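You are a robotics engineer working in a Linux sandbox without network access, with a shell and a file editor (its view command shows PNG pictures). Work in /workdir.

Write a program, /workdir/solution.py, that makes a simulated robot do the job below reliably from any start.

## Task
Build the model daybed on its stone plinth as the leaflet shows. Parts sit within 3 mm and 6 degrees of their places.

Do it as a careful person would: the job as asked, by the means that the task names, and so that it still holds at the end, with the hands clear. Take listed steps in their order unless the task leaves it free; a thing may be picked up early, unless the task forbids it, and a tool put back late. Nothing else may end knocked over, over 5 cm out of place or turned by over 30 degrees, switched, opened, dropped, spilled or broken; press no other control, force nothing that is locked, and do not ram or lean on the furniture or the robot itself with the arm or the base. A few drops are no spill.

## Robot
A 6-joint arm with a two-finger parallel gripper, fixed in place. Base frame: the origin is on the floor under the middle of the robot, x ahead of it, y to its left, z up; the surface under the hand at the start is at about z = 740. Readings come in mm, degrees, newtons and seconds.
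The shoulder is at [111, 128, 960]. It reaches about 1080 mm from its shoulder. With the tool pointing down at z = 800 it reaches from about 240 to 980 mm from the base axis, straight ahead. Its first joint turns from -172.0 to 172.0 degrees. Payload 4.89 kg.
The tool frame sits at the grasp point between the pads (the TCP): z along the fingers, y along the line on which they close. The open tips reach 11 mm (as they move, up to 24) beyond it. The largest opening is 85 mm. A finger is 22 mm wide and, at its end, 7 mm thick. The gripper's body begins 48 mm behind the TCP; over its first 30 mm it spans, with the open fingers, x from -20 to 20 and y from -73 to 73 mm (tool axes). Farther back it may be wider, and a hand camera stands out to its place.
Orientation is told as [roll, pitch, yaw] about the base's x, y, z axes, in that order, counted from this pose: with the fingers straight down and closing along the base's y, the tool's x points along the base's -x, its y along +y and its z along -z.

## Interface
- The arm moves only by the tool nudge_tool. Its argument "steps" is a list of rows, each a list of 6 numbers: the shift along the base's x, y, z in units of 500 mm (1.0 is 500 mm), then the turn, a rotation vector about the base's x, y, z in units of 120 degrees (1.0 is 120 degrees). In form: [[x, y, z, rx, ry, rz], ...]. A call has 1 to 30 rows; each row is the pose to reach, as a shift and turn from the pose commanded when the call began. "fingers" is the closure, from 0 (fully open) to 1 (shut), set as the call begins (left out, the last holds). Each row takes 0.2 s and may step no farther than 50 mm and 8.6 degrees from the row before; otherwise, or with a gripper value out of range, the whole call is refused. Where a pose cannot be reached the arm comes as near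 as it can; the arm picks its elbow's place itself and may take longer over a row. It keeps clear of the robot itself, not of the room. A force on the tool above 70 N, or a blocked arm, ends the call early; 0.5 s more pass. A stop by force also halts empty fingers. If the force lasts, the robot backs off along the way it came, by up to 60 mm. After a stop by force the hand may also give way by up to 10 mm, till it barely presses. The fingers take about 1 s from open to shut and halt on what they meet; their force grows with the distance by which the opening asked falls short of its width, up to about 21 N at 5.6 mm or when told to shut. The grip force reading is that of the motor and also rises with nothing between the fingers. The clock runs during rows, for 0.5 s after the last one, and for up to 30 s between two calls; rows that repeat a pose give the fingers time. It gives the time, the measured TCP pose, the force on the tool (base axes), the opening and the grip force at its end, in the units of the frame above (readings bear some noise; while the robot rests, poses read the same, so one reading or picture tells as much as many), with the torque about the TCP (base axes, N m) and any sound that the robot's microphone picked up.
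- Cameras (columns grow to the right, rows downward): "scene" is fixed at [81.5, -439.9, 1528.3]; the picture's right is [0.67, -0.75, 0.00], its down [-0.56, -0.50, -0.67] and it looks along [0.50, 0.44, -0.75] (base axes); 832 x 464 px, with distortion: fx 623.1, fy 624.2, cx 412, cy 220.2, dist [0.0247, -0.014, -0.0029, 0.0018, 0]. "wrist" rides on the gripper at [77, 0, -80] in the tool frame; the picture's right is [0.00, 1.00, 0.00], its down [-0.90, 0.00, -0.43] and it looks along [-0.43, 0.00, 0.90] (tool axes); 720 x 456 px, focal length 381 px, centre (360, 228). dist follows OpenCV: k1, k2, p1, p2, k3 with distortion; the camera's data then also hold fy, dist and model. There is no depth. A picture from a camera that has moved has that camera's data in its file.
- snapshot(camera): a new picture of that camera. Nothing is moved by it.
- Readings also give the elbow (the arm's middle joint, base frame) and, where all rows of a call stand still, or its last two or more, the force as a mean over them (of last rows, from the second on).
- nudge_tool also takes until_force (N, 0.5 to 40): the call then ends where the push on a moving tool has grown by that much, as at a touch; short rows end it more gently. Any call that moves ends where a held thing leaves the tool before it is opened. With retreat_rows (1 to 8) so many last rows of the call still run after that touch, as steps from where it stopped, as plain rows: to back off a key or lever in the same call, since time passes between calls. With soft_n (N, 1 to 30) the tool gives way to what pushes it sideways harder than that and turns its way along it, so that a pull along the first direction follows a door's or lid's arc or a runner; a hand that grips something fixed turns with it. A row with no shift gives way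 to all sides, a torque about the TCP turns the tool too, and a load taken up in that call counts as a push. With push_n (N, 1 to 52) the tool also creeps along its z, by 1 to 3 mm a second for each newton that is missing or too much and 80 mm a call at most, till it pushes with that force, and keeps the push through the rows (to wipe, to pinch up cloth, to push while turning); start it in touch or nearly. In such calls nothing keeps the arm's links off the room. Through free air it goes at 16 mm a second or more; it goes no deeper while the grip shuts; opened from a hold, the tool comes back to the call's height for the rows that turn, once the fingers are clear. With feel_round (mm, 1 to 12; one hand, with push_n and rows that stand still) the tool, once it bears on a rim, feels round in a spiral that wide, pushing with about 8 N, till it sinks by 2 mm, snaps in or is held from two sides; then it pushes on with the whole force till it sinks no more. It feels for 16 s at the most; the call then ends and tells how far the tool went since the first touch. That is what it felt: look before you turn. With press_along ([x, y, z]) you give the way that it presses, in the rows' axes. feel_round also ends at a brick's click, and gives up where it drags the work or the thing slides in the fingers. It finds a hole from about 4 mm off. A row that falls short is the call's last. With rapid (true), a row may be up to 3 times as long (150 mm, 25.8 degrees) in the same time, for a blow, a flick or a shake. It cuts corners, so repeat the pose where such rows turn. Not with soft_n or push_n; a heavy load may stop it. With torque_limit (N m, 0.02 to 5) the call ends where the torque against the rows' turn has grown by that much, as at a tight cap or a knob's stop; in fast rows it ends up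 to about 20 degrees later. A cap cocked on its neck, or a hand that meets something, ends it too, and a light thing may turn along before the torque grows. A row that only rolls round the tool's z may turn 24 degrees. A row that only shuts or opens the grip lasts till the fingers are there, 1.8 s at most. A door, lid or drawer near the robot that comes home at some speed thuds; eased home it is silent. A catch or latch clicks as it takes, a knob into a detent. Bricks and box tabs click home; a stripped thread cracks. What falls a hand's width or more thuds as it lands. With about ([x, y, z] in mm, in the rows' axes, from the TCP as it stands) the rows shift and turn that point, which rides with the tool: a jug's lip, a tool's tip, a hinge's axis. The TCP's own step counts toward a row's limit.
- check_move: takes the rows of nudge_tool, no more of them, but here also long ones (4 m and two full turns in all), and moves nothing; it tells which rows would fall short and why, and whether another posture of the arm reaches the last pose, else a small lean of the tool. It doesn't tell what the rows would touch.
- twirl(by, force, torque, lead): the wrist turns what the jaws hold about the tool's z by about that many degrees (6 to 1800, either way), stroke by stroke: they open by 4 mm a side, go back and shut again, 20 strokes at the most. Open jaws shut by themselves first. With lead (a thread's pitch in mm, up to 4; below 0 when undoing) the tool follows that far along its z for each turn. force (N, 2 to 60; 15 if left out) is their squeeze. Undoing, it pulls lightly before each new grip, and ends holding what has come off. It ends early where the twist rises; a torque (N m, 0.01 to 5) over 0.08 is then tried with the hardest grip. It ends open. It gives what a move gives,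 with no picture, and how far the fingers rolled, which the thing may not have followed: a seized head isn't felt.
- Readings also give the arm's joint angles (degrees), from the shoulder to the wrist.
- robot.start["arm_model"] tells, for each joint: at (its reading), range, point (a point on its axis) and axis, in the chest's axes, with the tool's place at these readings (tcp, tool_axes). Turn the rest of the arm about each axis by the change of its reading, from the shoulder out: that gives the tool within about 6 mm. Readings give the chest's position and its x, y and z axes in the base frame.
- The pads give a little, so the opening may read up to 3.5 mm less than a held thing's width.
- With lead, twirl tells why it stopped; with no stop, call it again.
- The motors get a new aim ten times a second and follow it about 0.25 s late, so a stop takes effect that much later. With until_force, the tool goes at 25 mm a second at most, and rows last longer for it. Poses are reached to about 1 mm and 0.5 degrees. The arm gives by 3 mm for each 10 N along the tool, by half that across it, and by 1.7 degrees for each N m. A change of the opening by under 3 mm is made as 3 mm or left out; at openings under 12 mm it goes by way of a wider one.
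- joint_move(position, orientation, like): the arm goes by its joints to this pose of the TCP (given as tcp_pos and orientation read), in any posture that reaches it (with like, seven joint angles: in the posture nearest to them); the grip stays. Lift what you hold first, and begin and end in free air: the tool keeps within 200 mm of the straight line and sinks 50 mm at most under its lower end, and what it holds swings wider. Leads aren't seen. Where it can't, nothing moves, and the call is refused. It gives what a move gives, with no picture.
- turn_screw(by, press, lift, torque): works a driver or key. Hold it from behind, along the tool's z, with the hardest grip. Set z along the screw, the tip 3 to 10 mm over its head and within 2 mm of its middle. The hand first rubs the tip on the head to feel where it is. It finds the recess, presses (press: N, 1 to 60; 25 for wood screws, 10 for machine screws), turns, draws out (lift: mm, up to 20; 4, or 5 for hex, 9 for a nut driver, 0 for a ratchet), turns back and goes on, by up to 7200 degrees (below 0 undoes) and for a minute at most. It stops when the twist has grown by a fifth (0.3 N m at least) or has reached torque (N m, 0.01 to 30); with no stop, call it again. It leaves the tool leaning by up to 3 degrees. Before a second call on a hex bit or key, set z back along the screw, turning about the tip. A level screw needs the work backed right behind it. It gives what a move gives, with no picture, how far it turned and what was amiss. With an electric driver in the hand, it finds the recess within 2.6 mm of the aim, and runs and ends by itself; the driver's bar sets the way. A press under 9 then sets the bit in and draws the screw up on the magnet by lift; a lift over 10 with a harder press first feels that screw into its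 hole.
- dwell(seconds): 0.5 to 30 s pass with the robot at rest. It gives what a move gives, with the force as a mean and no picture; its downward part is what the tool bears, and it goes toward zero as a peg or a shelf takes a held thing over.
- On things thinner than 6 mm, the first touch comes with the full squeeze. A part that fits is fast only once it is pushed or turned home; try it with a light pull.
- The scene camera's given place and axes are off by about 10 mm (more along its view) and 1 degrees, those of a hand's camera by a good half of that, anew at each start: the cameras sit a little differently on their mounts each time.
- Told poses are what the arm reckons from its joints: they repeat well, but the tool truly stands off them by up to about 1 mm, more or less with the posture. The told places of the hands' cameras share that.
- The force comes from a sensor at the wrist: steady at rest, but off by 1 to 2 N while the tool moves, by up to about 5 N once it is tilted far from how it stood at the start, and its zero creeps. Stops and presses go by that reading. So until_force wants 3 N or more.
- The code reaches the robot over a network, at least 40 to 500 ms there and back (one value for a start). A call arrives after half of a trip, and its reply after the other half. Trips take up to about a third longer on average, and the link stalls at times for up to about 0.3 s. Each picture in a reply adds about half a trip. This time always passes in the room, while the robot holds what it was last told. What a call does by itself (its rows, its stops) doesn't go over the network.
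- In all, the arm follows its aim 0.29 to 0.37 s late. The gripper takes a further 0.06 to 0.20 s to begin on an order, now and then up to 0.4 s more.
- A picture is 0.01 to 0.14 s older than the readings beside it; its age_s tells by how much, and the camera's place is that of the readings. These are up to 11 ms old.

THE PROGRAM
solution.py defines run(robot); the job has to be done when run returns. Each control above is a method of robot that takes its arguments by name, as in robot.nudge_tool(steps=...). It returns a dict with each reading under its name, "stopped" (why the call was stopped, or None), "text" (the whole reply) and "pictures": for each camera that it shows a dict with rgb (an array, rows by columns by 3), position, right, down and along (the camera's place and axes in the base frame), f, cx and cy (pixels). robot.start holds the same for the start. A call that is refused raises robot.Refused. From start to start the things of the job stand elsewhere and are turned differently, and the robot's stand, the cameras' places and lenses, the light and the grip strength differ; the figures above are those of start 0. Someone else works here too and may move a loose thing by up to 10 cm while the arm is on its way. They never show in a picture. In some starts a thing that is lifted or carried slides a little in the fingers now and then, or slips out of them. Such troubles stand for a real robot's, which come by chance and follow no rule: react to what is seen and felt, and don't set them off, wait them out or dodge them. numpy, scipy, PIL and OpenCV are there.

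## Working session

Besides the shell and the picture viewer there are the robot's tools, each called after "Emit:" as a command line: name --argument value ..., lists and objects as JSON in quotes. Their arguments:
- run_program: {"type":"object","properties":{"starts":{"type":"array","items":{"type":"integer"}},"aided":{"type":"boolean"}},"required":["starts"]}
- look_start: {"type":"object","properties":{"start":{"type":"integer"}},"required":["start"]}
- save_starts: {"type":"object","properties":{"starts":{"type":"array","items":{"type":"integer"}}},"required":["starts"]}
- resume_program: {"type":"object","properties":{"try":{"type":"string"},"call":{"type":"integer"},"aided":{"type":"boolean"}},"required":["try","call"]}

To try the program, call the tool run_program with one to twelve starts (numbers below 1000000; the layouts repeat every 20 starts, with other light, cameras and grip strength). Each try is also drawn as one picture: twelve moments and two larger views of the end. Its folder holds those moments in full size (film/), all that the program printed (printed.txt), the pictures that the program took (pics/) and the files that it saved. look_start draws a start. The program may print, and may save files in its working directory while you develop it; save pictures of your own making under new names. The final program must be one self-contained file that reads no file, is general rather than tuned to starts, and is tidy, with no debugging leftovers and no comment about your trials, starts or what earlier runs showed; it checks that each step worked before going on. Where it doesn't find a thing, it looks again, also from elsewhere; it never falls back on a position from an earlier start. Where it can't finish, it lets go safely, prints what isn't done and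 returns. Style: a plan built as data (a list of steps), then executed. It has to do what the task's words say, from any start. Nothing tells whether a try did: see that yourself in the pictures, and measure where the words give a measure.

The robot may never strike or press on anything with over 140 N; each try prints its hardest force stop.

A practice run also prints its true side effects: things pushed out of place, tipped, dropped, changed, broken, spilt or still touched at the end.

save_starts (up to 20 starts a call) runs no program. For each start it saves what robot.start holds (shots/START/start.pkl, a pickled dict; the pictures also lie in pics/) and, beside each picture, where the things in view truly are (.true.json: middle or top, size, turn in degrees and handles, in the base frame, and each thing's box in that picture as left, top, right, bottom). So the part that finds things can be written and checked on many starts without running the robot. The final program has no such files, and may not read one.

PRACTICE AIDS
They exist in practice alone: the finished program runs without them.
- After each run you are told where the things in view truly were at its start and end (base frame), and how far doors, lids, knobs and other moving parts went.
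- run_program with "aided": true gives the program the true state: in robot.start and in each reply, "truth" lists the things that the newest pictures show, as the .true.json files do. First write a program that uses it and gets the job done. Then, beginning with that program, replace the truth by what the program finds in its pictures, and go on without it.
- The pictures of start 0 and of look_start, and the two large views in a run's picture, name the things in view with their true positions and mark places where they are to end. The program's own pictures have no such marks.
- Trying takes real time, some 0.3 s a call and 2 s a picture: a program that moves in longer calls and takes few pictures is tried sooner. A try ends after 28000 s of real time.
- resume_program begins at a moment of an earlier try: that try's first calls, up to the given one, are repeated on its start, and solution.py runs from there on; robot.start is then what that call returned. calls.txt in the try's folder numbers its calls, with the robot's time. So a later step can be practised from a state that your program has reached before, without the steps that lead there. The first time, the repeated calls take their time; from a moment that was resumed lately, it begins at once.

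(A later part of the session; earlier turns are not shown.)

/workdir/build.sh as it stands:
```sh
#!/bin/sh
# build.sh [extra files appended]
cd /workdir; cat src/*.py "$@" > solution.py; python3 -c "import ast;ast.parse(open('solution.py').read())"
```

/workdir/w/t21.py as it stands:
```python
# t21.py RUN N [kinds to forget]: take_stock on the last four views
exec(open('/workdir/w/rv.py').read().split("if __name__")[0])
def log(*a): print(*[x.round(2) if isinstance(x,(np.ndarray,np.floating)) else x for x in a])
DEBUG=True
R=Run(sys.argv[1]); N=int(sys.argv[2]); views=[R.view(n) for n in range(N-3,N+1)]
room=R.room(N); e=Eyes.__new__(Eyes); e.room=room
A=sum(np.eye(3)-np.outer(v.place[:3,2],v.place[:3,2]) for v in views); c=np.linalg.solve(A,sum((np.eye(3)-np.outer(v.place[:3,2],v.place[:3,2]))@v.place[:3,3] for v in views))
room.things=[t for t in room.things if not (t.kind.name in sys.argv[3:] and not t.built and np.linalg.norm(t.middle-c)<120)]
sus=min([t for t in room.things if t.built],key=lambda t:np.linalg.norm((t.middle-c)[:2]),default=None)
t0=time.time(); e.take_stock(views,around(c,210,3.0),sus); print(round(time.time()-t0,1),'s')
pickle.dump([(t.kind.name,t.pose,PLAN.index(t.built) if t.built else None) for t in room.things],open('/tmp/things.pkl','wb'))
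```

Emit:
run_program --starts '[142,143,144,145,146,147,148,149,150,151]'

```text
start 142: the program crashed; ended at 75 s after 56 calls; force stops 0; side effects: none; picture: runs/040_start142/film.png
truly, at the start (base frame, mm): stone plinth middle [578.0, 191.0, 748.0], turned -88.0 degrees; model leg middle [402.0, 143.0, 770.0], turned -11.0 degrees; model leg middle [447.0, 77.0, 770.0], turned -30.0 degrees; model leg middle [726.0, -187.0, 770.0], turned 161.0 degrees; model leg middle [323.0, 113.0, 770.0], turned -164.0 degrees; short apron middle [765.0, -42.0, 761.0], turned -90.0 degrees; long apron middle [700.0, 183.0, 756.0], turned -90.0 degrees; short apron middle [855.0, -92.0, 751.0], turned -88.0 degrees; long apron middle [771.0, 183.0, 753.0], turned -94.0 degrees; seat frame middle [527.0, 408.0, 746.0], turned 3.0 degrees; yellow model pad middle [643.0, 517.0, 746.0], turned -7.0 degrees; red model pad middle [567.0, 586.0, 746.0], turned 2.0 degrees; model backrest middle [805.0, 183.0, 764.0], turned -90.0 degrees; model armrest middle [555.0, -66.0, 760.0], turned 0.0 degrees; model armrest middle [555.0, -112.0, 760.0], turned 0.0 degrees; model bolster middle [666.0, -97.0, 747.0], turned -82.0 degrees
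truly, at the end (base frame, mm): stone plinth middle [578.0, 191.0, 748.0], turned -88.0 degrees; model leg middle [402.0, 143.0, 770.0], turned -11.0 degrees; model leg middle [447.0, 77.0, 770.0], turned -30.0 degrees; model leg middle [726.0, -187.0, 770.0], turned 161.0 degrees; model leg middle [323.0, 113.0, 770.0], turned -164.0 degrees; short apron middle [765.0, -42.0, 761.0], turned -90.0 degrees; long apron middle [700.0, 183.0, 756.0], turned -90.0 degrees; short apron middle [855.0, -92.0, 751.0], turned -88.0 degrees; long apron middle [771.0, 183.0, 753.0], turned -94.0 degrees; seat frame middle [527.0, 408.0, 746.0], turned 3.0 degrees; yellow model pad middle [643.0, 517.0, 746.0], turned -7.0 degrees; model backrest middle [805.0, 183.0, 764.0], turned -90.0 degrees; model armrest middle [555.0, -66.0, 760.0], turned 0.0 degrees; model armrest middle [555.0, -112.0, 760.0], turned 0.0 degrees; model bolster middle [666.0, -97.0, 747.0], turned -82.0 degrees; model cushion middle [431.0, -52.0, 747.0], turned 128.0 degrees
Traceback (most recent call last):
  File "solution.py", line 2530, in run
    _B.append(Builder(robot)); _B[0].build(); log('END cpu', time.process_time())
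                               ~~~~~~~~~~~^^
  File "solution.py", line 2476, in build
    self.persist(act)
    ~~~~~~~~~~~~^^^^^
  File "solution.py", line 2345, in persist
    if act(*arguments) is not False:
       ~~~^^^^^^^^^^^^
  File "solution.py", line 1896, in survey
    self.take_stock(views, Grid(corners.min(0), corners.max(0), 3.0))
    ~~~~~~~~~~~~~~~^^^^^^^^^^^^^^^^^^^^^^^^^^^^^^^^^^^^^^^^^^^^^^^^^^
  File "solution.py", line 2544, in _ts
    t0 = time.process_time(); _stock(self, views, grid, suspect)
                              ~~~~~~^^^^^^^^^^^^^^^^^^^^^^^^^^^^
  File "solution.py", line 1951, in take_stock
    for thing in things:
                 ^^^^^^
TypeError: 'NoneType' object is not iterable

start 143: the program crashed; ended at 80 s after 56 calls; force stops 0; side effects: none; picture: runs/040_start143/film.png
truly, at the start (base frame, mm): stone plinth middle [626.0, 185.0, 748.0], turned -92.0 degrees; model leg middle [769.0, 17.0, 770.0], turned -104.0 degrees; model leg middle [526.0, -137.0, 770.0], turned 76.0 degrees; model leg middle [724.0, -127.0, 770.0], turned 95.0 degrees; model leg middle [470.0, 140.0, 770.0], turned -146.0 degrees; short apron middle [925.0, -171.0, 751.0], turned -70.0 degrees; long apron middle [750.0, 183.0, 756.0], turned -90.0 degrees; short apron middle [838.0, -49.0, 754.0], turned -149.0 degrees; long apron middle [800.0, 183.0, 756.0], turned -90.0 degrees; seat frame middle [633.0, 412.0, 746.0], turned 3.0 degrees; yellow model pad middle [671.0, 517.0, 746.0], turned 3.0 degrees; red model pad middle [709.0, 586.0, 746.0], turned 176.0 degrees; model backrest middle [855.0, 183.0, 764.0], turned -90.0 degrees; model armrest middle [605.0, -66.0, 760.0], turned 0.0 degrees; model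 armrest middle [605.0, -112.0, 760.0], turned 0.0 degrees; model bolster middle [729.0, -67.0, 747.0], turned -94.0 degrees
truly, at the end (base frame, mm): stone plinth middle [626.0, 185.0, 748.0], turned -92.0 degrees; model leg middle [769.0, 17.0, 770.0], turned -104.0 degrees; model leg middle [526.0, -137.0, 770.0], turned 76.0 degrees; model leg middle [724.0, -127.0, 770.0], turned 95.0 degrees; model leg middle [470.0, 140.0, 770.0], turned -146.0 degrees; short apron middle [925.0, -171.0, 751.0], turned -70.0 degrees; long apron middle [750.0, 183.0, 756.0], turned -90.0 degrees; short apron middle [838.0, -49.0, 754.0], turned -149.0 degrees; long apron middle [800.0, 183.0, 756.0], turned -90.0 degrees; seat frame middle [633.0, 412.0, 746.0], turned 3.0 degrees; yellow model pad middle [671.0, 517.0, 746.0], turned 3.0 degrees; red model pad middle [709.0, 586.0, 746.0], turned 176.0 degrees; model backrest middle [855.0, 183.0, 764.0], turned -90.0 degrees; model armrest middle [605.0, -66.0, 760.0], turned 0.0 degrees; model armrest middle [605.0, -112.0, 760.0], turned 0.0 degrees; model bolster middle [729.0, -67.0, 747.0], turned -94.0 degrees
Traceback (most recent call last):
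  File "solution.py", line 2530, in run
    _B.append(Builder(robot)); _B[0].build(); log('END cpu', time.process_time())
                               ~~~~~~~~~~~^^
  File "solution.py", line 2476, in build
    self.persist(act)
    ~~~~~~~~~~~~^^^^^
  File "solution.py", line 2345, in persist
    if act(*arguments) is not False:
       ~~~^^^^^^^^^^^^
  File "solution.py", line 1896, in survey
    self.take_stock(views, Grid(corners.min(0), corners.max(0), 3.0))
    ~~~~~~~~~~~~~~~^^^^^^^^^^^^^^^^^^^^^^^^^^^^^^^^^^^^^^^^^^^^^^^^^^
  File "solution.py", line 2544, in _ts
    t0 = time.process_time(); _stock(self, views, grid, suspect)
                              ~~~~~~^^^^^^^^^^^^^^^^^^^^^^^^^^^^
  File "solution.py", line 1951, in take_stock
    for thing in things:
                 ^^^^^^
TypeError: 'NoneType' object is not iterable

start 144: the program crashed; ended at 87 s after 56 calls; force stops 0; side effects: none; picture: runs/040_start144/film.png
truly, at the start (base frame, mm): stone plinth middle [576.0, 97.0, 748.0], turned -91.0 degrees; model leg middle [475.0, -84.0, 770.0], turned -109.0 degrees; model leg middle [452.0, 41.0, 770.0], turned -37.0 degrees; model leg middle [781.0, -151.0, 773.0], turned -158.0 degrees; model leg middle [732.0, -94.0, 757.0], turned 2.0 degrees; short apron middle [778.0, -248.0, 749.0], turned 129.0 degrees; long apron middle [700.0, 83.0, 756.0], turned -90.0 degrees; short apron middle [876.0, -246.0, 751.0], turned -81.0 degrees; long apron middle [750.0, 83.0, 756.0], turned -90.0 degrees; seat frame middle [609.0, 314.0, 746.0], turned -1.0 degrees; yellow model pad middle [550.0, 416.0, 746.0], turned 3.0 degrees; red model pad middle [558.0, 485.0, 746.0], turned -1.0 degrees; model backrest middle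 [805.0, 83.0, 764.0], turned -90.0 degrees; model armrest middle [555.0, -166.0, 760.0], turned 0.0 degrees; model armrest middle [555.0, -212.0, 760.0], turned 0.0 degrees; model bolster middle [742.0, -58.0, 747.0], turned -89.0 degrees
truly, at the end (base frame, mm): stone plinth middle [576.0, 97.0, 748.0], turned -91.0 degrees; model leg middle [475.0, -84.0, 770.0], turned -109.0 degrees; model leg middle [452.0, 41.0, 770.0], turned -37.0 degrees; model leg middle [781.0, -151.0, 773.0], turned -158.0 degrees; model leg middle [732.0, -94.0, 757.0], turned 2.0 degrees; short apron middle [778.0, -248.0, 749.0], turned 129.0 degrees; long apron middle [700.0, 83.0, 756.0], turned -90.0 degrees; short apron middle [876.0, -246.0, 751.0], turned -81.0 degrees; long apron middle [750.0, 83.0, 756.0], turned -90.0 degrees; seat frame middle [609.0, 314.0, 746.0], turned -1.0 degrees; yellow model pad middle [550.0, 416.0, 746.0], turned 3.0 degrees; red model pad middle [558.0, 485.0, 746.0], turned -1.0 degrees; model backrest middle [805.0, 83.0, 764.0], turned -90.0 degrees; model armrest middle [555.0, -166.0, 760.0], turned 0.0 degrees; model armrest middle [555.0, -212.0, 760.0], turned 0.0 degrees; model bolster middle [742.0, -58.0, 747.0], turned -89.0 degrees
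Traceback (most recent call last):
  File "solution.py", line 2530, in run
    _B.append(Builder(robot)); _B[0].build(); log('END cpu', time.process_time())
                               ~~~~~~~~~~~^^
  File "solution.py", line 2476, in build
    self.persist(act)
    ~~~~~~~~~~~~^^^^^
  File "solution.py", line 2345, in persist
    if act(*arguments) is not False:
       ~~~^^^^^^^^^^^^
  File "solution.py", line 1896, in survey
    self.take_stock(views, Grid(corners.min(0), corners.max(0), 3.0))
    ~~~~~~~~~~~~~~~^^^^^^^^^^^^^^^^^^^^^^^^^^^^^^^^^^^^^^^^^^^^^^^^^^
  File "solution.py", line 2544, in _ts
    t0 = time.process_time(); _stock(self, views, grid, suspect)
                              ~~~~~~^^^^^^^^^^^^^^^^^^^^^^^^^^^^
  File "solution.py", line 1951, in take_stock
    for thing in things:
                 ^^^^^^
TypeError: 'NoneType' object is not iterable

start 145: the program crashed; ended at 76 s after 56 calls; force stops 0; side effects: none; picture: runs/040_start145/film.png
truly, at the start (base frame, mm): stone plinth middle [681.0, -12.0, 748.0], turned -90.0 degrees; model leg middle [580.0, -94.0, 770.0], turned 111.0 degrees; model leg middle [740.0, -400.0, 770.0], turned 18.0 degrees; model leg middle [426.0, -62.0, 770.0], turned 172.0 degrees; model leg middle [547.0, -46.0, 770.0], turned 126.0 degrees; short apron middle [647.0, -201.0, 763.0], turned -35.0 degrees; long apron middle [800.0, -17.0, 756.0], turned -90.0 degrees; short apron middle [931.0, -387.0, 751.0], turned -98.0 degrees; long apron middle [850.0, -17.0, 756.0], turned -90.0 degrees; seat frame middle [655.0, 211.0, 746.0], turned 2.0 degrees; yellow model pad middle [887.0, 263.0, 746.0], turned 165.0 degrees; red model pad middle [660.0, 355.0, 746.0],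 turned 19.0 degrees; model backrest middle [905.0, -17.0, 764.0], turned -90.0 degrees; model armrest middle [655.0, -266.0, 760.0], turned 0.0 degrees; model armrest middle [655.0, -312.0, 760.0], turned 0.0 degrees; model bolster middle [512.0, -136.0, 747.0], turned -151.0 degrees
truly, at the end (base frame, mm): stone plinth middle [681.0, -12.0, 748.0], turned -90.0 degrees; model leg middle [580.0, -94.0, 770.0], turned 111.0 degrees; model leg middle [740.0, -400.0, 770.0], turned 18.0 degrees; model leg middle [426.0, -62.0, 770.0], turned 172.0 degrees; model leg middle [547.0, -46.0, 770.0], turned 126.0 degrees; short apron middle [647.0, -201.0, 763.0], turned -35.0 degrees; long apron middle [800.0, -17.0, 756.0], turned -90.0 degrees; short apron middle [931.0, -387.0, 751.0], turned -98.0 degrees; long apron middle [850.0, -17.0, 756.0], turned -90.0 degrees; seat frame middle [655.0, 211.0, 746.0], turned 2.0 degrees; yellow model pad middle [887.0, 263.0, 746.0], turned 165.0 degrees; red model pad middle [660.0, 355.0, 746.0], turned 19.0 degrees; model backrest middle [905.0, -17.0, 764.0], turned -90.0 degrees; model armrest middle [655.0, -266.0, 760.0], turned 0.0 degrees; model armrest middle [655.0, -312.0, 760.0], turned 0.0 degrees; model bolster middle [512.0, -136.0, 747.0], turned -151.0 degrees
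Traceback (most recent call last):
  File "solution.py", line 2530, in run
    _B.append(Builder(robot)); _B[0].build(); log('END cpu', time.process_time())
                               ~~~~~~~~~~~^^
  File "solution.py", line 2476, in build
    self.persist(act)
    ~~~~~~~~~~~~^^^^^
  File "solution.py", line 2345, in persist
    if act(*arguments) is not False:
       ~~~^^^^^^^^^^^^
  File "solution.py", line 1896, in survey
    self.take_stock(views, Grid(corners.min(0), corners.max(0), 3.0))
    ~~~~~~~~~~~~~~~^^^^^^^^^^^^^^^^^^^^^^^^^^^^^^^^^^^^^^^^^^^^^^^^^^
  File "solution.py", line 2544, in _ts
    t0 = time.process_time(); _stock(self, views, grid, suspect)
                              ~~~~~~^^^^^^^^^^^^^^^^^^^^^^^^^^^^
  File "solution.py", line 1951, in take_stock
    for thing in things:
                 ^^^^^^
TypeError: 'NoneType' object is not iterable

start 146: the program crashed; ended at 73 s after 56 calls; force stops 0; side effects: none; picture: runs/040_start146/film.png
truly, at the start (base frame, mm): stone plinth middle [675.0, 146.0, 748.0], turned -91.0 degrees; model leg middle [757.0, -146.0, 770.0], turned 30.0 degrees; model leg middle [818.0, -177.0, 770.0], turned 78.0 degrees; model leg middle [572.0, -53.0, 770.0], turned -87.0 degrees; model leg middle [716.0, 2.0, 755.0], turned 100.0 degrees; short apron middle [865.0, -92.0, 761.0], turned -90.0 degrees; long apron middle [800.0, 133.0, 756.0], turned -90.0 degrees; short apron middle [952.0, -97.0, 753.0], turned -9.0 degrees; long apron middle [523.0, 77.0, 751.0], turned -61.0 degrees; seat frame middle [724.0, 358.0, 746.0], turned 0.0 degrees; yellow model pad middle [819.0, 463.0, 746.0], turned -3.0 degrees; red model pad middle [645.0, 542.0, 746.0], turned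 0.0 degrees; model backrest middle [905.0, 133.0, 764.0], turned -90.0 degrees; model armrest middle [655.0, -116.0, 760.0], turned 0.0 degrees; model armrest middle [655.0, -162.0, 760.0], turned 0.0 degrees; model bolster middle [508.0, -165.0, 747.0], turned -149.0 degrees
truly, at the end (base frame, mm): stone plinth middle [675.0, 146.0, 748.0], turned -91.0 degrees; model leg middle [757.0, -146.0, 770.0], turned 30.0 degrees; model leg middle [818.0, -177.0, 770.0], turned 78.0 degrees; model leg middle [572.0, -53.0, 770.0], turned -87.0 degrees; model leg middle [716.0, 2.0, 755.0], turned 100.0 degrees; short apron middle [865.0, -92.0, 761.0], turned -90.0 degrees; long apron middle [800.0, 133.0, 756.0], turned -90.0 degrees; short apron middle [952.0, -97.0, 753.0], turned -9.0 degrees; long apron middle [523.0, 77.0, 751.0], turned -61.0 degrees; seat frame middle [724.0, 358.0, 746.0], turned 0.0 degrees; yellow model pad middle [819.0, 463.0, 746.0], turned -3.0 degrees; red model pad middle [645.0, 542.0, 746.0], turned 0.0 degrees; model backrest middle [905.0, 133.0, 764.0], turned -90.0 degrees; model armrest middle [655.0, -116.0, 760.0], turned 0.0 degrees; model armrest middle [655.0, -162.0, 760.0], turned 0.0 degrees; model bolster middle [508.0, -165.0, 747.0], turned -149.0 degrees
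Traceback (most recent call last):
  File "solution.py", line 2530, in run
    _B.append(Builder(robot)); _B[0].build(); log('END cpu', time.process_time())
                               ~~~~~~~~~~~^^
  File "solution.py", line 2476, in build
    self.persist(act)
    ~~~~~~~~~~~~^^^^^
  File "solution.py", line 2345, in persist
    if act(*arguments) is not False:
       ~~~^^^^^^^^^^^^
  File "solution.py", line 1896, in survey
    self.take_stock(views, Grid(corners.min(0), corners.max(0), 3.0))
    ~~~~~~~~~~~~~~~^^^^^^^^^^^^^^^^^^^^^^^^^^^^^^^^^^^^^^^^^^^^^^^^^^
  File "solution.py", line 2544, in _ts
    t0 = time.process_time(); _stock(self, views, grid, suspect)
                              ~~~~~~^^^^^^^^^^^^^^^^^^^^^^^^^^^^
  File "solution.py", line 1951, in take_stock
    for thing in things:
                 ^^^^^^
TypeError: 'NoneType' object is not iterable

start 147: the program crashed; ended at 76 s after 56 calls; force stops 0; side effects: none; picture: runs/040_start147/film.png
truly, at the start (base frame, mm): stone plinth middle [508.0, -461.0, 748.0], turned -135.0 degrees; model leg middle [270.0, -776.0, 770.0], turned 33.0 degrees; model leg middle [564.0, -832.0, 770.0], turned 30.0 degrees; model leg middle [303.0, -807.0, 770.0], turned 115.0 degrees; model leg middle [423.0, -399.0, 770.0], turned -43.0 degrees; short apron middle [467.0, -914.0, 751.0], turned -158.0 degrees; long apron middle [369.0, -300.0, 751.0], turned -173.0 degrees; short apron middle [433.0, -750.0, 754.0], turned 39.0 degrees; long apron middle [624.0, -578.0, 756.0], turned -135.0 degrees; seat frame middle [698.0, -359.0, 746.0], turned -45.0 degrees; yellow model pad middle [722.0, -208.0, 746.0], turned 128.0 degrees; red model pad middle [833.0, -209.0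, 746.0], turned -39.0 degrees; model backrest middle [663.0, -617.0, 764.0], turned -135.0 degrees; model armrest middle [310.0, -616.0, 760.0], turned -45.0 degrees; model armrest middle [278.0, -648.0, 760.0], turned -45.0 degrees; model bolster middle [205.0, -490.0, 747.0], turned -74.0 degrees
truly, at the end (base frame, mm): stone plinth middle [508.0, -461.0, 748.0], turned -135.0 degrees; model leg middle [270.0, -776.0, 770.0], turned 33.0 degrees; model leg middle [564.0, -832.0, 770.0], turned 30.0 degrees; model leg middle [303.0, -807.0, 770.0], turned 115.0 degrees; short apron middle [467.0, -914.0, 751.0], turned -158.0 degrees; long apron middle [369.0, -300.0, 751.0], turned -173.0 degrees; short apron middle [433.0, -750.0, 754.0], turned 39.0 degrees; long apron middle [624.0, -578.0, 756.0], turned -135.0 degrees; seat frame middle [698.0, -359.0, 746.0], turned -45.0 degrees; yellow model pad middle [722.0, -208.0, 746.0], turned 128.0 degrees; red model pad middle [833.0, -209.0, 746.0], turned -39.0 degrees; model backrest middle [663.0, -617.0, 764.0], turned -135.0 degrees; model armrest middle [310.0, -616.0, 760.0], turned -45.0 degrees; model armrest middle [278.0, -648.0, 760.0], turned -45.0 degrees; model bolster middle [205.0, -490.0, 747.0], turned -74.0 degrees; model cushion middle [367.0, -709.0, 747.0], turned 35.0 degrees
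Traceback (most recent call last):
  File "solution.py", line 2530, in run
    _B.append(Builder(robot)); _B[0].build(); log('END cpu', time.process_time())
                               ~~~~~~~~~~~^^
  File "solution.py", line 2476, in build
    self.persist(act)
    ~~~~~~~~~~~~^^^^^
  File "solution.py", line 2345, in persist
    if act(*arguments) is not False:
       ~~~^^^^^^^^^^^^
  File "solution.py", line 1896, in survey
    self.take_stock(views, Grid(corners.min(0), corners.max(0), 3.0))
    ~~~~~~~~~~~~~~~^^^^^^^^^^^^^^^^^^^^^^^^^^^^^^^^^^^^^^^^^^^^^^^^^^
  File "solution.py", line 2544, in _ts
    t0 = time.process_time(); _stock(self, views, grid, suspect)
                              ~~~~~~^^^^^^^^^^^^^^^^^^^^^^^^^^^^
  File "solution.py", line 1951, in take_stock
    for thing in things:
                 ^^^^^^
TypeError: 'NoneType' object is not iterable

start 148: the program crashed; ended at 107 s after 56 calls; force stops 0; side effects: none; picture: runs/040_start148/film.png
truly, at the start (base frame, mm): stone plinth middle [525.0, 137.0, 748.0], turned 130.0 degrees; model leg middle [543.0, -120.0, 770.0], turned 119.0 degrees; model leg middle [694.0, 145.0, 770.0], turned -89.0 degrees; model leg middle [583.0, -208.0, 770.0], turned 55.0 degrees; model leg middle [703.0, -90.0, 770.0], turned -96.0 degrees; short apron middle [758.0, 10.0, 751.0], turned -7.0 degrees; long apron middle [800.0, 133.0, 756.0], turned -90.0 degrees; short apron middle [878.0, -81.0, 757.0], turned 129.0 degrees; long apron middle [850.0, 133.0, 756.0], turned -90.0 degrees; seat frame middle [767.0, 368.0, 746.0], turned 1.0 degrees; yellow model pad middle [697.0, 475.0, 746.0], turned -2.0 degrees; red model pad middle [697.0, 539.0, 746.0], turned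 -4.0 degrees; model backrest middle [905.0, 133.0, 764.0], turned -90.0 degrees; model armrest middle [655.0, -116.0, 760.0], turned 0.0 degrees; model armrest middle [655.0, -162.0, 760.0], turned 0.0 degrees; model bolster middle [783.0, -120.0, 747.0], turned -63.0 degrees
truly, at the end (base frame, mm): stone plinth middle [525.0, 137.0, 748.0], turned 130.0 degrees; model leg middle [543.0, -120.0, 770.0], turned 119.0 degrees; model leg middle [583.0, -208.0, 770.0], turned 55.0 degrees; model leg middle [703.0, -90.0, 770.0], turned -96.0 degrees; short apron middle [758.0, 10.0, 751.0], turned -7.0 degrees; long apron middle [800.0, 133.0, 756.0], turned -90.0 degrees; short apron middle [878.0, -81.0, 757.0], turned 129.0 degrees; long apron middle [850.0, 133.0, 756.0], turned -90.0 degrees; seat frame middle [767.0, 368.0, 746.0], turned 1.0 degrees; yellow model pad middle [697.0, 475.0, 746.0], turned -2.0 degrees; red model pad middle [697.0, 539.0, 746.0], turned -4.0 degrees; model backrest middle [905.0, 133.0, 764.0], turned -90.0 degrees; model armrest middle [655.0, -116.0, 760.0], turned 0.0 degrees; model armrest middle [655.0, -162.0, 760.0], turned 0.0 degrees; model bolster middle [783.0, -120.0, 747.0], turned -63.0 degrees; model cushion middle [927.0, -241.0, 747.0], turned -136.0 degrees
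Traceback (most recent call last):
  File "solution.py", line 2530, in run
    _B.append(Builder(robot)); _B[0].build(); log('END cpu', time.process_time())
                               ~~~~~~~~~~~^^
  File "solution.py", line 2476, in build
    self.persist(act)
    ~~~~~~~~~~~~^^^^^
  File "solution.py", line 2345, in persist
    if act(*arguments) is not False:
       ~~~^^^^^^^^^^^^
  File "solution.py", line 1896, in survey
    self.take_stock(views, Grid(corners.min(0), corners.max(0), 3.0))
    ~~~~~~~~~~~~~~~^^^^^^^^^^^^^^^^^^^^^^^^^^^^^^^^^^^^^^^^^^^^^^^^^^
  File "solution.py", line 2544, in _ts
    t0 = time.process_time(); _stock(self, views, grid, suspect)
                              ~~~~~~^^^^^^^^^^^^^^^^^^^^^^^^^^^^
  File "solution.py", line 1951, in take_stock
    for thing in things:
                 ^^^^^^
TypeError: 'NoneType' object is not iterable

start 149: the program crashed; ended at 73 s after 56 calls; force stops 0; side effects: none; picture: runs/040_start149/film.png
truly, at the start (base frame, mm): stone plinth middle [685.0, 33.0, 748.0], turned -90.0 degrees; model leg middle [504.0, 50.0, 770.0], turned -152.0 degrees; model leg middle [843.0, 176.0, 770.0], turned 180.0 degrees; model leg middle [548.0, -35.0, 770.0], turned 44.0 degrees; model leg middle [845.0, -107.0, 770.0], turned -86.0 degrees; short apron middle [865.0, -192.0, 761.0], turned -90.0 degrees; long apron middle [800.0, 33.0, 756.0], turned -90.0 degrees; short apron middle [952.0, -250.0, 748.0], turned -85.0 degrees; long apron middle [850.0, 33.0, 756.0], turned -90.0 degrees; seat frame middle [701.0, 261.0, 746.0], turned -2.0 degrees; yellow model pad middle [729.0, 368.0, 746.0], turned 2.0 degrees; red model pad middle [723.0, 444.0, 746.0], turned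 0.0 degrees; model backrest middle [905.0, 33.0, 764.0], turned -90.0 degrees; model armrest middle [655.0, -216.0, 760.0], turned 0.0 degrees; model armrest middle [655.0, -262.0, 760.0], turned 0.0 degrees; model bolster middle [791.0, -227.0, 747.0], turned -118.0 degrees
truly, at the end (base frame, mm): stone plinth middle [685.0, 33.0, 748.0], turned -90.0 degrees; model leg middle [504.0, 50.0, 770.0], turned -152.0 degrees; model leg middle [843.0, 176.0, 770.0], turned 180.0 degrees; model leg middle [548.0, -35.0, 770.0], turned 44.0 degrees; model leg middle [845.0, -107.0, 770.0], turned -86.0 degrees; short apron middle [865.0, -192.0, 761.0], turned -90.0 degrees; long apron middle [800.0, 33.0, 756.0], turned -90.0 degrees; short apron middle [952.0, -250.0, 748.0], turned -85.0 degrees; long apron middle [850.0, 33.0, 756.0], turned -90.0 degrees; seat frame middle [701.0, 261.0, 746.0], turned -2.0 degrees; yellow model pad middle [729.0, 368.0, 746.0], turned 2.0 degrees; red model pad middle [723.0, 444.0, 746.0], turned 0.0 degrees; model backrest middle [905.0, 33.0, 764.0], turned -90.0 degrees; model armrest middle [655.0, -216.0, 760.0], turned 0.0 degrees; model armrest middle [655.0, -262.0, 760.0], turned 0.0 degrees; model bolster middle [791.0, -227.0, 747.0], turned -118.0 degrees
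Traceback (most recent call last):
  File "solution.py", line 2530, in run
    _B.append(Builder(robot)); _B[0].build(); log('END cpu', time.process_time())
                               ~~~~~~~~~~~^^
  File "solution.py", line 2476, in build
    self.persist(act)
    ~~~~~~~~~~~~^^^^^
  File "solution.py", line 2345, in persist
    if act(*arguments) is not False:
       ~~~^^^^^^^^^^^^
  File "solution.py", line 1896, in survey
    self.take_stock(views, Grid(corners.min(0), corners.max(0), 3.0))
    ~~~~~~~~~~~~~~~^^^^^^^^^^^^^^^^^^^^^^^^^^^^^^^^^^^^^^^^^^^^^^^^^^
  File "solution.py", line 2544, in _ts
    t0 = time.process_time(); _stock(self, views, grid, suspect)
                              ~~~~~~^^^^^^^^^^^^^^^^^^^^^^^^^^^^
  File "solution.py", line 1951, in take_stock
    for thing in things:
                 ^^^^^^
TypeError: 'NoneType' object is not iterable

start 150: the program crashed; ended at 107 s after 56 calls; force stops 0; side effects: none; picture: runs/040_start150/film.png
truly, at the start (base frame, mm): stone plinth middle [518.0, 143.0, 748.0], turned 178.0 degrees; model leg middle [569.0, -282.0, 770.0], turned 113.0 degrees; model leg middle [718.0, -76.0, 770.0], turned -57.0 degrees; model leg middle [536.0, 22.0, 770.0], turned 143.0 degrees; model leg middle [795.0, -138.0, 773.0], turned 68.0 degrees; short apron middle [764.0, -269.0, 751.0], turned -13.0 degrees; long apron middle [700.0, 83.0, 756.0], turned -90.0 degrees; short apron middle [732.0, -177.0, 751.0], turned -80.0 degrees; long apron middle [750.0, 83.0, 756.0], turned -90.0 degrees; seat frame middle [659.0, 289.0, 746.0], turned 1.0 degrees; yellow model pad middle [715.0, 412.0, 746.0], turned -5.0 degrees; red model pad middle [464.0, 374.0, 746.0], turned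 82.0 degrees; model backrest middle [805.0, 83.0, 764.0], turned -90.0 degrees; model armrest middle [555.0, -166.0, 760.0], turned 0.0 degrees; model armrest middle [555.0, -212.0, 760.0], turned 0.0 degrees; model bolster middle [390.0, -2.0, 747.0], turned -103.0 degrees
truly, at the end (base frame, mm): stone plinth middle [518.0, 143.0, 748.0], turned 178.0 degrees; model leg middle [569.0, -282.0, 770.0], turned 113.0 degrees; model leg middle [718.0, -76.0, 770.0], turned -57.0 degrees; model leg middle [536.0, 22.0, 770.0], turned 143.0 degrees; model leg middle [795.0, -138.0, 773.0], turned 68.0 degrees; short apron middle [764.0, -269.0, 751.0], turned -13.0 degrees; long apron middle [700.0, 83.0, 756.0], turned -90.0 degrees; short apron middle [732.0, -177.0, 751.0], turned -80.0 degrees; long apron middle [750.0, 83.0, 756.0], turned -90.0 degrees; seat frame middle [659.0, 289.0, 746.0], turned 1.0 degrees; yellow model pad middle [715.0, 412.0, 746.0], turned -5.0 degrees; red model pad middle [464.0, 374.0, 746.0], turned 82.0 degrees; model backrest middle [805.0, 83.0, 764.0], turned -90.0 degrees; model armrest middle [555.0, -166.0, 760.0], turned 0.0 degrees; model armrest middle [555.0, -212.0, 760.0], turned 0.0 degrees; model bolster middle [390.0, -2.0, 747.0], turned -103.0 degrees
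Traceback (most recent call last):
  File "solution.py", line 2530, in run
    _B.append(Builder(robot)); _B[0].build(); log('END cpu', time.process_time())
                               ~~~~~~~~~~~^^
  File "solution.py", line 2476, in build
    self.persist(act)
    ~~~~~~~~~~~~^^^^^
  File "solution.py", line 2345, in persist
    if act(*arguments) is not False:
       ~~~^^^^^^^^^^^^
  File "solution.py", line 1896, in survey
    self.take_stock(views, Grid(corners.min(0), corners.max(0), 3.0))
    ~~~~~~~~~~~~~~~^^^^^^^^^^^^^^^^^^^^^^^^^^^^^^^^^^^^^^^^^^^^^^^^^^
  File "solution.py", line 2544, in _ts
    t0 = time.process_time(); _stock(self, views, grid, suspect)
                              ~~~~~~^^^^^^^^^^^^^^^^^^^^^^^^^^^^
  File "solution.py", line 1951, in take_stock
    for thing in things:
                 ^^^^^^
TypeError: 'NoneType' object is not iterable

start 151: the program crashed; ended at 99 s after 56 calls; force stops 0; side effects: none; picture: runs/040_start151/film.png
truly, at the start (base frame, mm): stone plinth middle [663.0, 35.0, 748.0], turned 17.0 degrees; model leg middle [864.0, -127.0, 770.0], turned -71.0 degrees; model leg middle [812.0, -228.0, 770.0], turned -146.0 degrees; model leg middle [994.0, -231.0, 770.0], turned -110.0 degrees; model leg middle [541.0, -136.0, 770.0], turned -103.0 degrees; short apron middle [872.0, -299.0, 751.0], turned -149.0 degrees; long apron middle [850.0, 33.0, 756.0], turned -90.0 degrees; short apron middle [1069.0, -281.0, 751.0], turned 7.0 degrees; long apron middle [900.0, 33.0, 756.0], turned -90.0 degrees; seat frame middle [751.0, 256.0, 746.0], turned -6.0 degrees; yellow model pad middle [721.0, 366.0, 746.0], turned 0.0 degrees; red model pad middle [668.0, 427.0, 746.0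], turned -1.0 degrees; model backrest middle [955.0, 33.0, 764.0], turned -90.0 degrees; model armrest middle [705.0, -216.0, 760.0], turned 0.0 degrees; model armrest middle [705.0, -262.0, 760.0], turned 0.0 degrees; model bolster middle [597.0, -193.0, 747.0], turned 3.0 degrees
truly, at the end (base frame, mm): stone plinth middle [663.0, 35.0, 748.0], turned 17.0 degrees; model leg middle [864.0, -127.0, 770.0], turned -71.0 degrees; model leg middle [812.0, -228.0, 770.0], turned -146.0 degrees; model leg middle [994.0, -231.0, 770.0], turned -110.0 degrees; model leg middle [541.0, -136.0, 770.0], turned -103.0 degrees; short apron middle [872.0, -299.0, 751.0], turned -149.0 degrees; long apron middle [850.0, 33.0, 756.0], turned -90.0 degrees; short apron middle [1069.0, -281.0, 751.0], turned 7.0 degrees; long apron middle [900.0, 33.0, 756.0], turned -90.0 degrees; seat frame middle [751.0, 256.0, 746.0], turned -6.0 degrees; yellow model pad middle [721.0, 366.0, 746.0], turned 0.0 degrees; red model pad middle [668.0, 427.0, 746.0], turned -1.0 degrees; model backrest middle [955.0, 33.0, 764.0], turned -90.0 degrees; model armrest middle [705.0, -216.0, 760.0], turned 0.0 degrees; model armrest middle [705.0, -262.0, 760.0], turned 0.0 degrees; model bolster middle [597.0, -193.0, 747.0], turned 3.0 degrees
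Traceback (most recent call last):
  File "solution.py", line 2530, in run
    _B.append(Builder(robot)); _B[0].build(); log('END cpu', time.process_time())
                               ~~~~~~~~~~~^^
  File "solution.py", line 2476, in build
    self.persist(act)
    ~~~~~~~~~~~~^^^^^
  File "solution.py", line 2345, in persist
    if act(*arguments) is not False:
       ~~~^^^^^^^^^^^^
  File "solution.py", line 1896, in survey
    self.take_stock(views, Grid(corners.min(0), corners.max(0), 3.0))
    ~~~~~~~~~~~~~~~^^^^^^^^^^^^^^^^^^^^^^^^^^^^^^^^^^^^^^^^^^^^^^^^^^
  File "solution.py", line 2544, in _ts
    t0 = time.process_time(); _stock(self, views, grid, suspect)
                              ~~~~~~^^^^^^^^^^^^^^^^^^^^^^^^^^^^
  File "solution.py", line 1951, in take_stock
    for thing in things:
                 ^^^^^^
TypeError: 'NoneType' object is not iterable
```

```bash
cd /workdir && cat w/dbg.py; grep -n "take_stock\|lay_down" w/*.py | grep -v src_v | head -20
```

```text
import pickle, time  #DBG
np.set_printoptions(precision=2, suppress=True, linewidth=200)
_LOG = open('log.txt', 'w')
_T = [0.0, 0]
def _fmt(a):
    if isinstance(a, (float, np.floating)): return '%.2f' % a
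    if isinstance(a, tuple): return '(' + ' '.join(map(_fmt, a)) + ')'
    return str(a)
def log(*a):
    _LOG.write('%6.1f #%03d ' % tuple(_T) + ' '.join(map(_fmt, a)) + '\n'); _LOG.flush()
def describe(m):
    a, b = m.thing.pose @ m.grip.tool, m.goal @ m.grip.tool
    tip = m.grip.tool[:3, 3] + tip_reach(m.grip.width) * m.grip.tool[:3, 2]
    return f"from {m.thing.middle.round()} cost {m.cost:.1f} w{m.grip.width:.0f} tip{tip.round().astype(int).tolist()} tilt {slope(-a[:3,2]):.0f}/{slope(-b[:3,2]):.0f} gaps {m.take_gap}/{m.leave_gap} drop {m.drop}"
_read, _look, _print = Arm.read, Arm.look, print
_STATE = open('state.pkl', 'wb')
_B = []
def _r(self, reply):
    _T[0] = reply['t']; _read(self, reply)
    if reply.get('stopped') and 'grown' not in reply['stopped'] and 'touch' not in reply['stopped']: log('  !stopped', reply['stopped'][:150])
    if reply.get('sound') : log('  !sound', reply['sound'])
def _l(self):
    v = _look(self); _T[1] += 1
    b = _B[0]; room = b.room
    pickle.dump(dict(n=_T[1], t=_T[0], told=v.told, gap=v.gap, seat=self.camera.seat, tint=self.camera.tint, pose=self.pose, plinth=room.plinth, bench=room.bench,
                     things=[(t.kind.name, t.pose, PLAN.index(t.built) if t.built else None) for t in room.things],
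                     held=b.hands.move and (b.hands.move.thing.kind.name, b.hands.hold, b.hands.move.grip.width, b.hands.move.goal)), _STATE); _STATE.flush()
    return v
Arm.read, Arm.look = _r, _l
def print(*a):
    log('PRINT', *a); _print(*a)
def run(robot):
    _B.append(Builder(robot)); _B[0].build(); log('END cpu', time.process_time())
_TRUTH = []
_ainit = Arm.__init__
def _ai(self, robot):
    class Spy:
        def __getattr__(s, name): return getattr(robot, name)
        def snapshot(s, **k):
            r = robot.snapshot(**k); t = r.get('truth')
            if t: _TRUTH.append(t['things'] if isinstance(t, dict) else t)
            return r
    _ainit(self, Spy())
Arm.__init__ = _ai
_stock = Eyes.take_stock
def _ts(self, views, grid, suspect=None):
    t0 = time.process_time(); _stock(self, views, grid, suspect)
    if time.process_time() - t0 > 15: log('  slow stock', time.process_time() - t0)
    seen = {tuple(t['centre']): t for L in _TRUTH[-len(views):] for t in L if 'centre' in t and 'plinth' not in t['name']}
    for c, t in seen.items():
        mine = [th for th in self.room.things if th.kind.name.split()[-1] in t['name'] and (th.kind.name.split()[0] in t['name'] or 'table' in t['name'])]
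        th = min(mine, key=lambda th: np.linalg.norm(th.middle - c), default=None)
        if th is None or np.linalg.norm(th.middle - c) > 3 or abs(slope(th.pose[:3, 2]) - t['tilt']) > 8:
            log('  TRUTH', t['name'], np.array(c), t['yaw'], 'tilt', t['tilt'], 'mine', th and (th.middle.round(), round(slope(th.pose[:3, 2]))))
Eyes.take_stock = _ts
w/dbg.py:47:_stock = Eyes.take_stock
w/dbg.py:57:Eyes.take_stock = _ts
w/t21.py:1:# t21.py RUN N [kinds to forget]: take_stock on the last four views
w/t21.py:10:t0=time.time(); e.take_stock(views,around(c,210,3.0),sus); print(round(time.time()-t0,1),'s')
```

```bash
cd /workdir && sed -i 's/def _ts(self, views, grid, suspect=None):/def _ts(self, views, *a):/; s/_stock(self, views, grid, suspect)/_stock(self, views, *a)/' w/dbg.py && sed -i 's/around(c,210,3.0),sus)/around(c,210,3.0),[t for t in e.room.things if t.built and (t is sus or not t.built.depth)],sus)/' w/t21.py && ./build.sh w/dbg.py
```

```text
(no output)
```

Emit:
run_program --starts '[152]'

```text
start 152: the program ran to its end; ended at 777 s after 453 calls; force stops 0; side effects: none; picture: runs/041_start152/film.png
truly, at the start (base frame, mm): stone plinth middle [646.0, 180.0, 748.0], turned -91.0 degrees; model leg middle [771.0, -88.0, 770.0], turned 142.0 degrees; model leg middle [518.0, 201.0, 770.0], turned 101.0 degrees; model leg middle [857.0, 41.0, 770.0], turned -105.0 degrees; model leg middle [801.0, -208.0, 770.0], turned 168.0 degrees; short apron middle [958.0, -109.0, 751.0], turned 95.0 degrees; long apron middle [750.0, 183.0, 756.0], turned -90.0 degrees; short apron middle [865.0, -42.0, 761.0], turned -90.0 degrees; long apron middle [800.0, 183.0, 756.0], turned -90.0 degrees; seat frame middle [661.0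, 404.0, 746.0], turned -1.0 degrees; yellow model pad middle [741.0, 527.0, 746.0], turned 176.0 degrees; red model pad middle [436.0, 469.0, 746.0], turned -40.0 degrees; model backrest middle [855.0, 183.0, 764.0], turned -90.0 degrees; model armrest middle [605.0, -66.0, 760.0], turned 0.0 degrees; model armrest middle [605.0, -112.0, 760.0], turned 0.0 degrees; model bolster middle [440.0, -128.0, 747.0], turned 176.0 degrees
truly, at the end (base frame, mm): stone plinth middle [646.0, 180.0, 748.0], turned -91.0 degrees; model leg middle [600.0, 76.0, 776.0], turned 89.0 degrees; model leg middle [602.0, 284.0, 776.0], turned 179.0 degrees; model leg middle [690.0, 75.0, 776.0], turned -1.0 degrees; short apron middle [644.0, 75.0, 785.0], turned 179.0 degrees; long apron middle [691.0, 180.0, 785.0], turned 89.0 degrees; long apron middle [601.0, 180.0, 785.0], turned 89.0 degrees; seat frame middle [646.0, 179.0, 802.0], turned -91.0 degrees; yellow model pad middle [626.0, 179.0, 810.0], turned 89.0 degrees; red model pad middle [664.0, 179.0, 810.0], turned -91.0 degrees; model backrest middle [693.0, 178.0, 820.0], turned 89.0 degrees; model armrest middle [640.0, 73.0, 816.0], turned -1.0 degrees; model armrest middle [642.0, 285.0, 816.0], turned -1.0 degrees; model bolster middle [645.0, 93.0, 823.0], turned -91.0 degrees; model cushion middle [646.0, 131.0, 823.0], turned -1.0 degrees; model bolster middle [647.0, 265.0, 823.0], turned 89.0 degrees
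```

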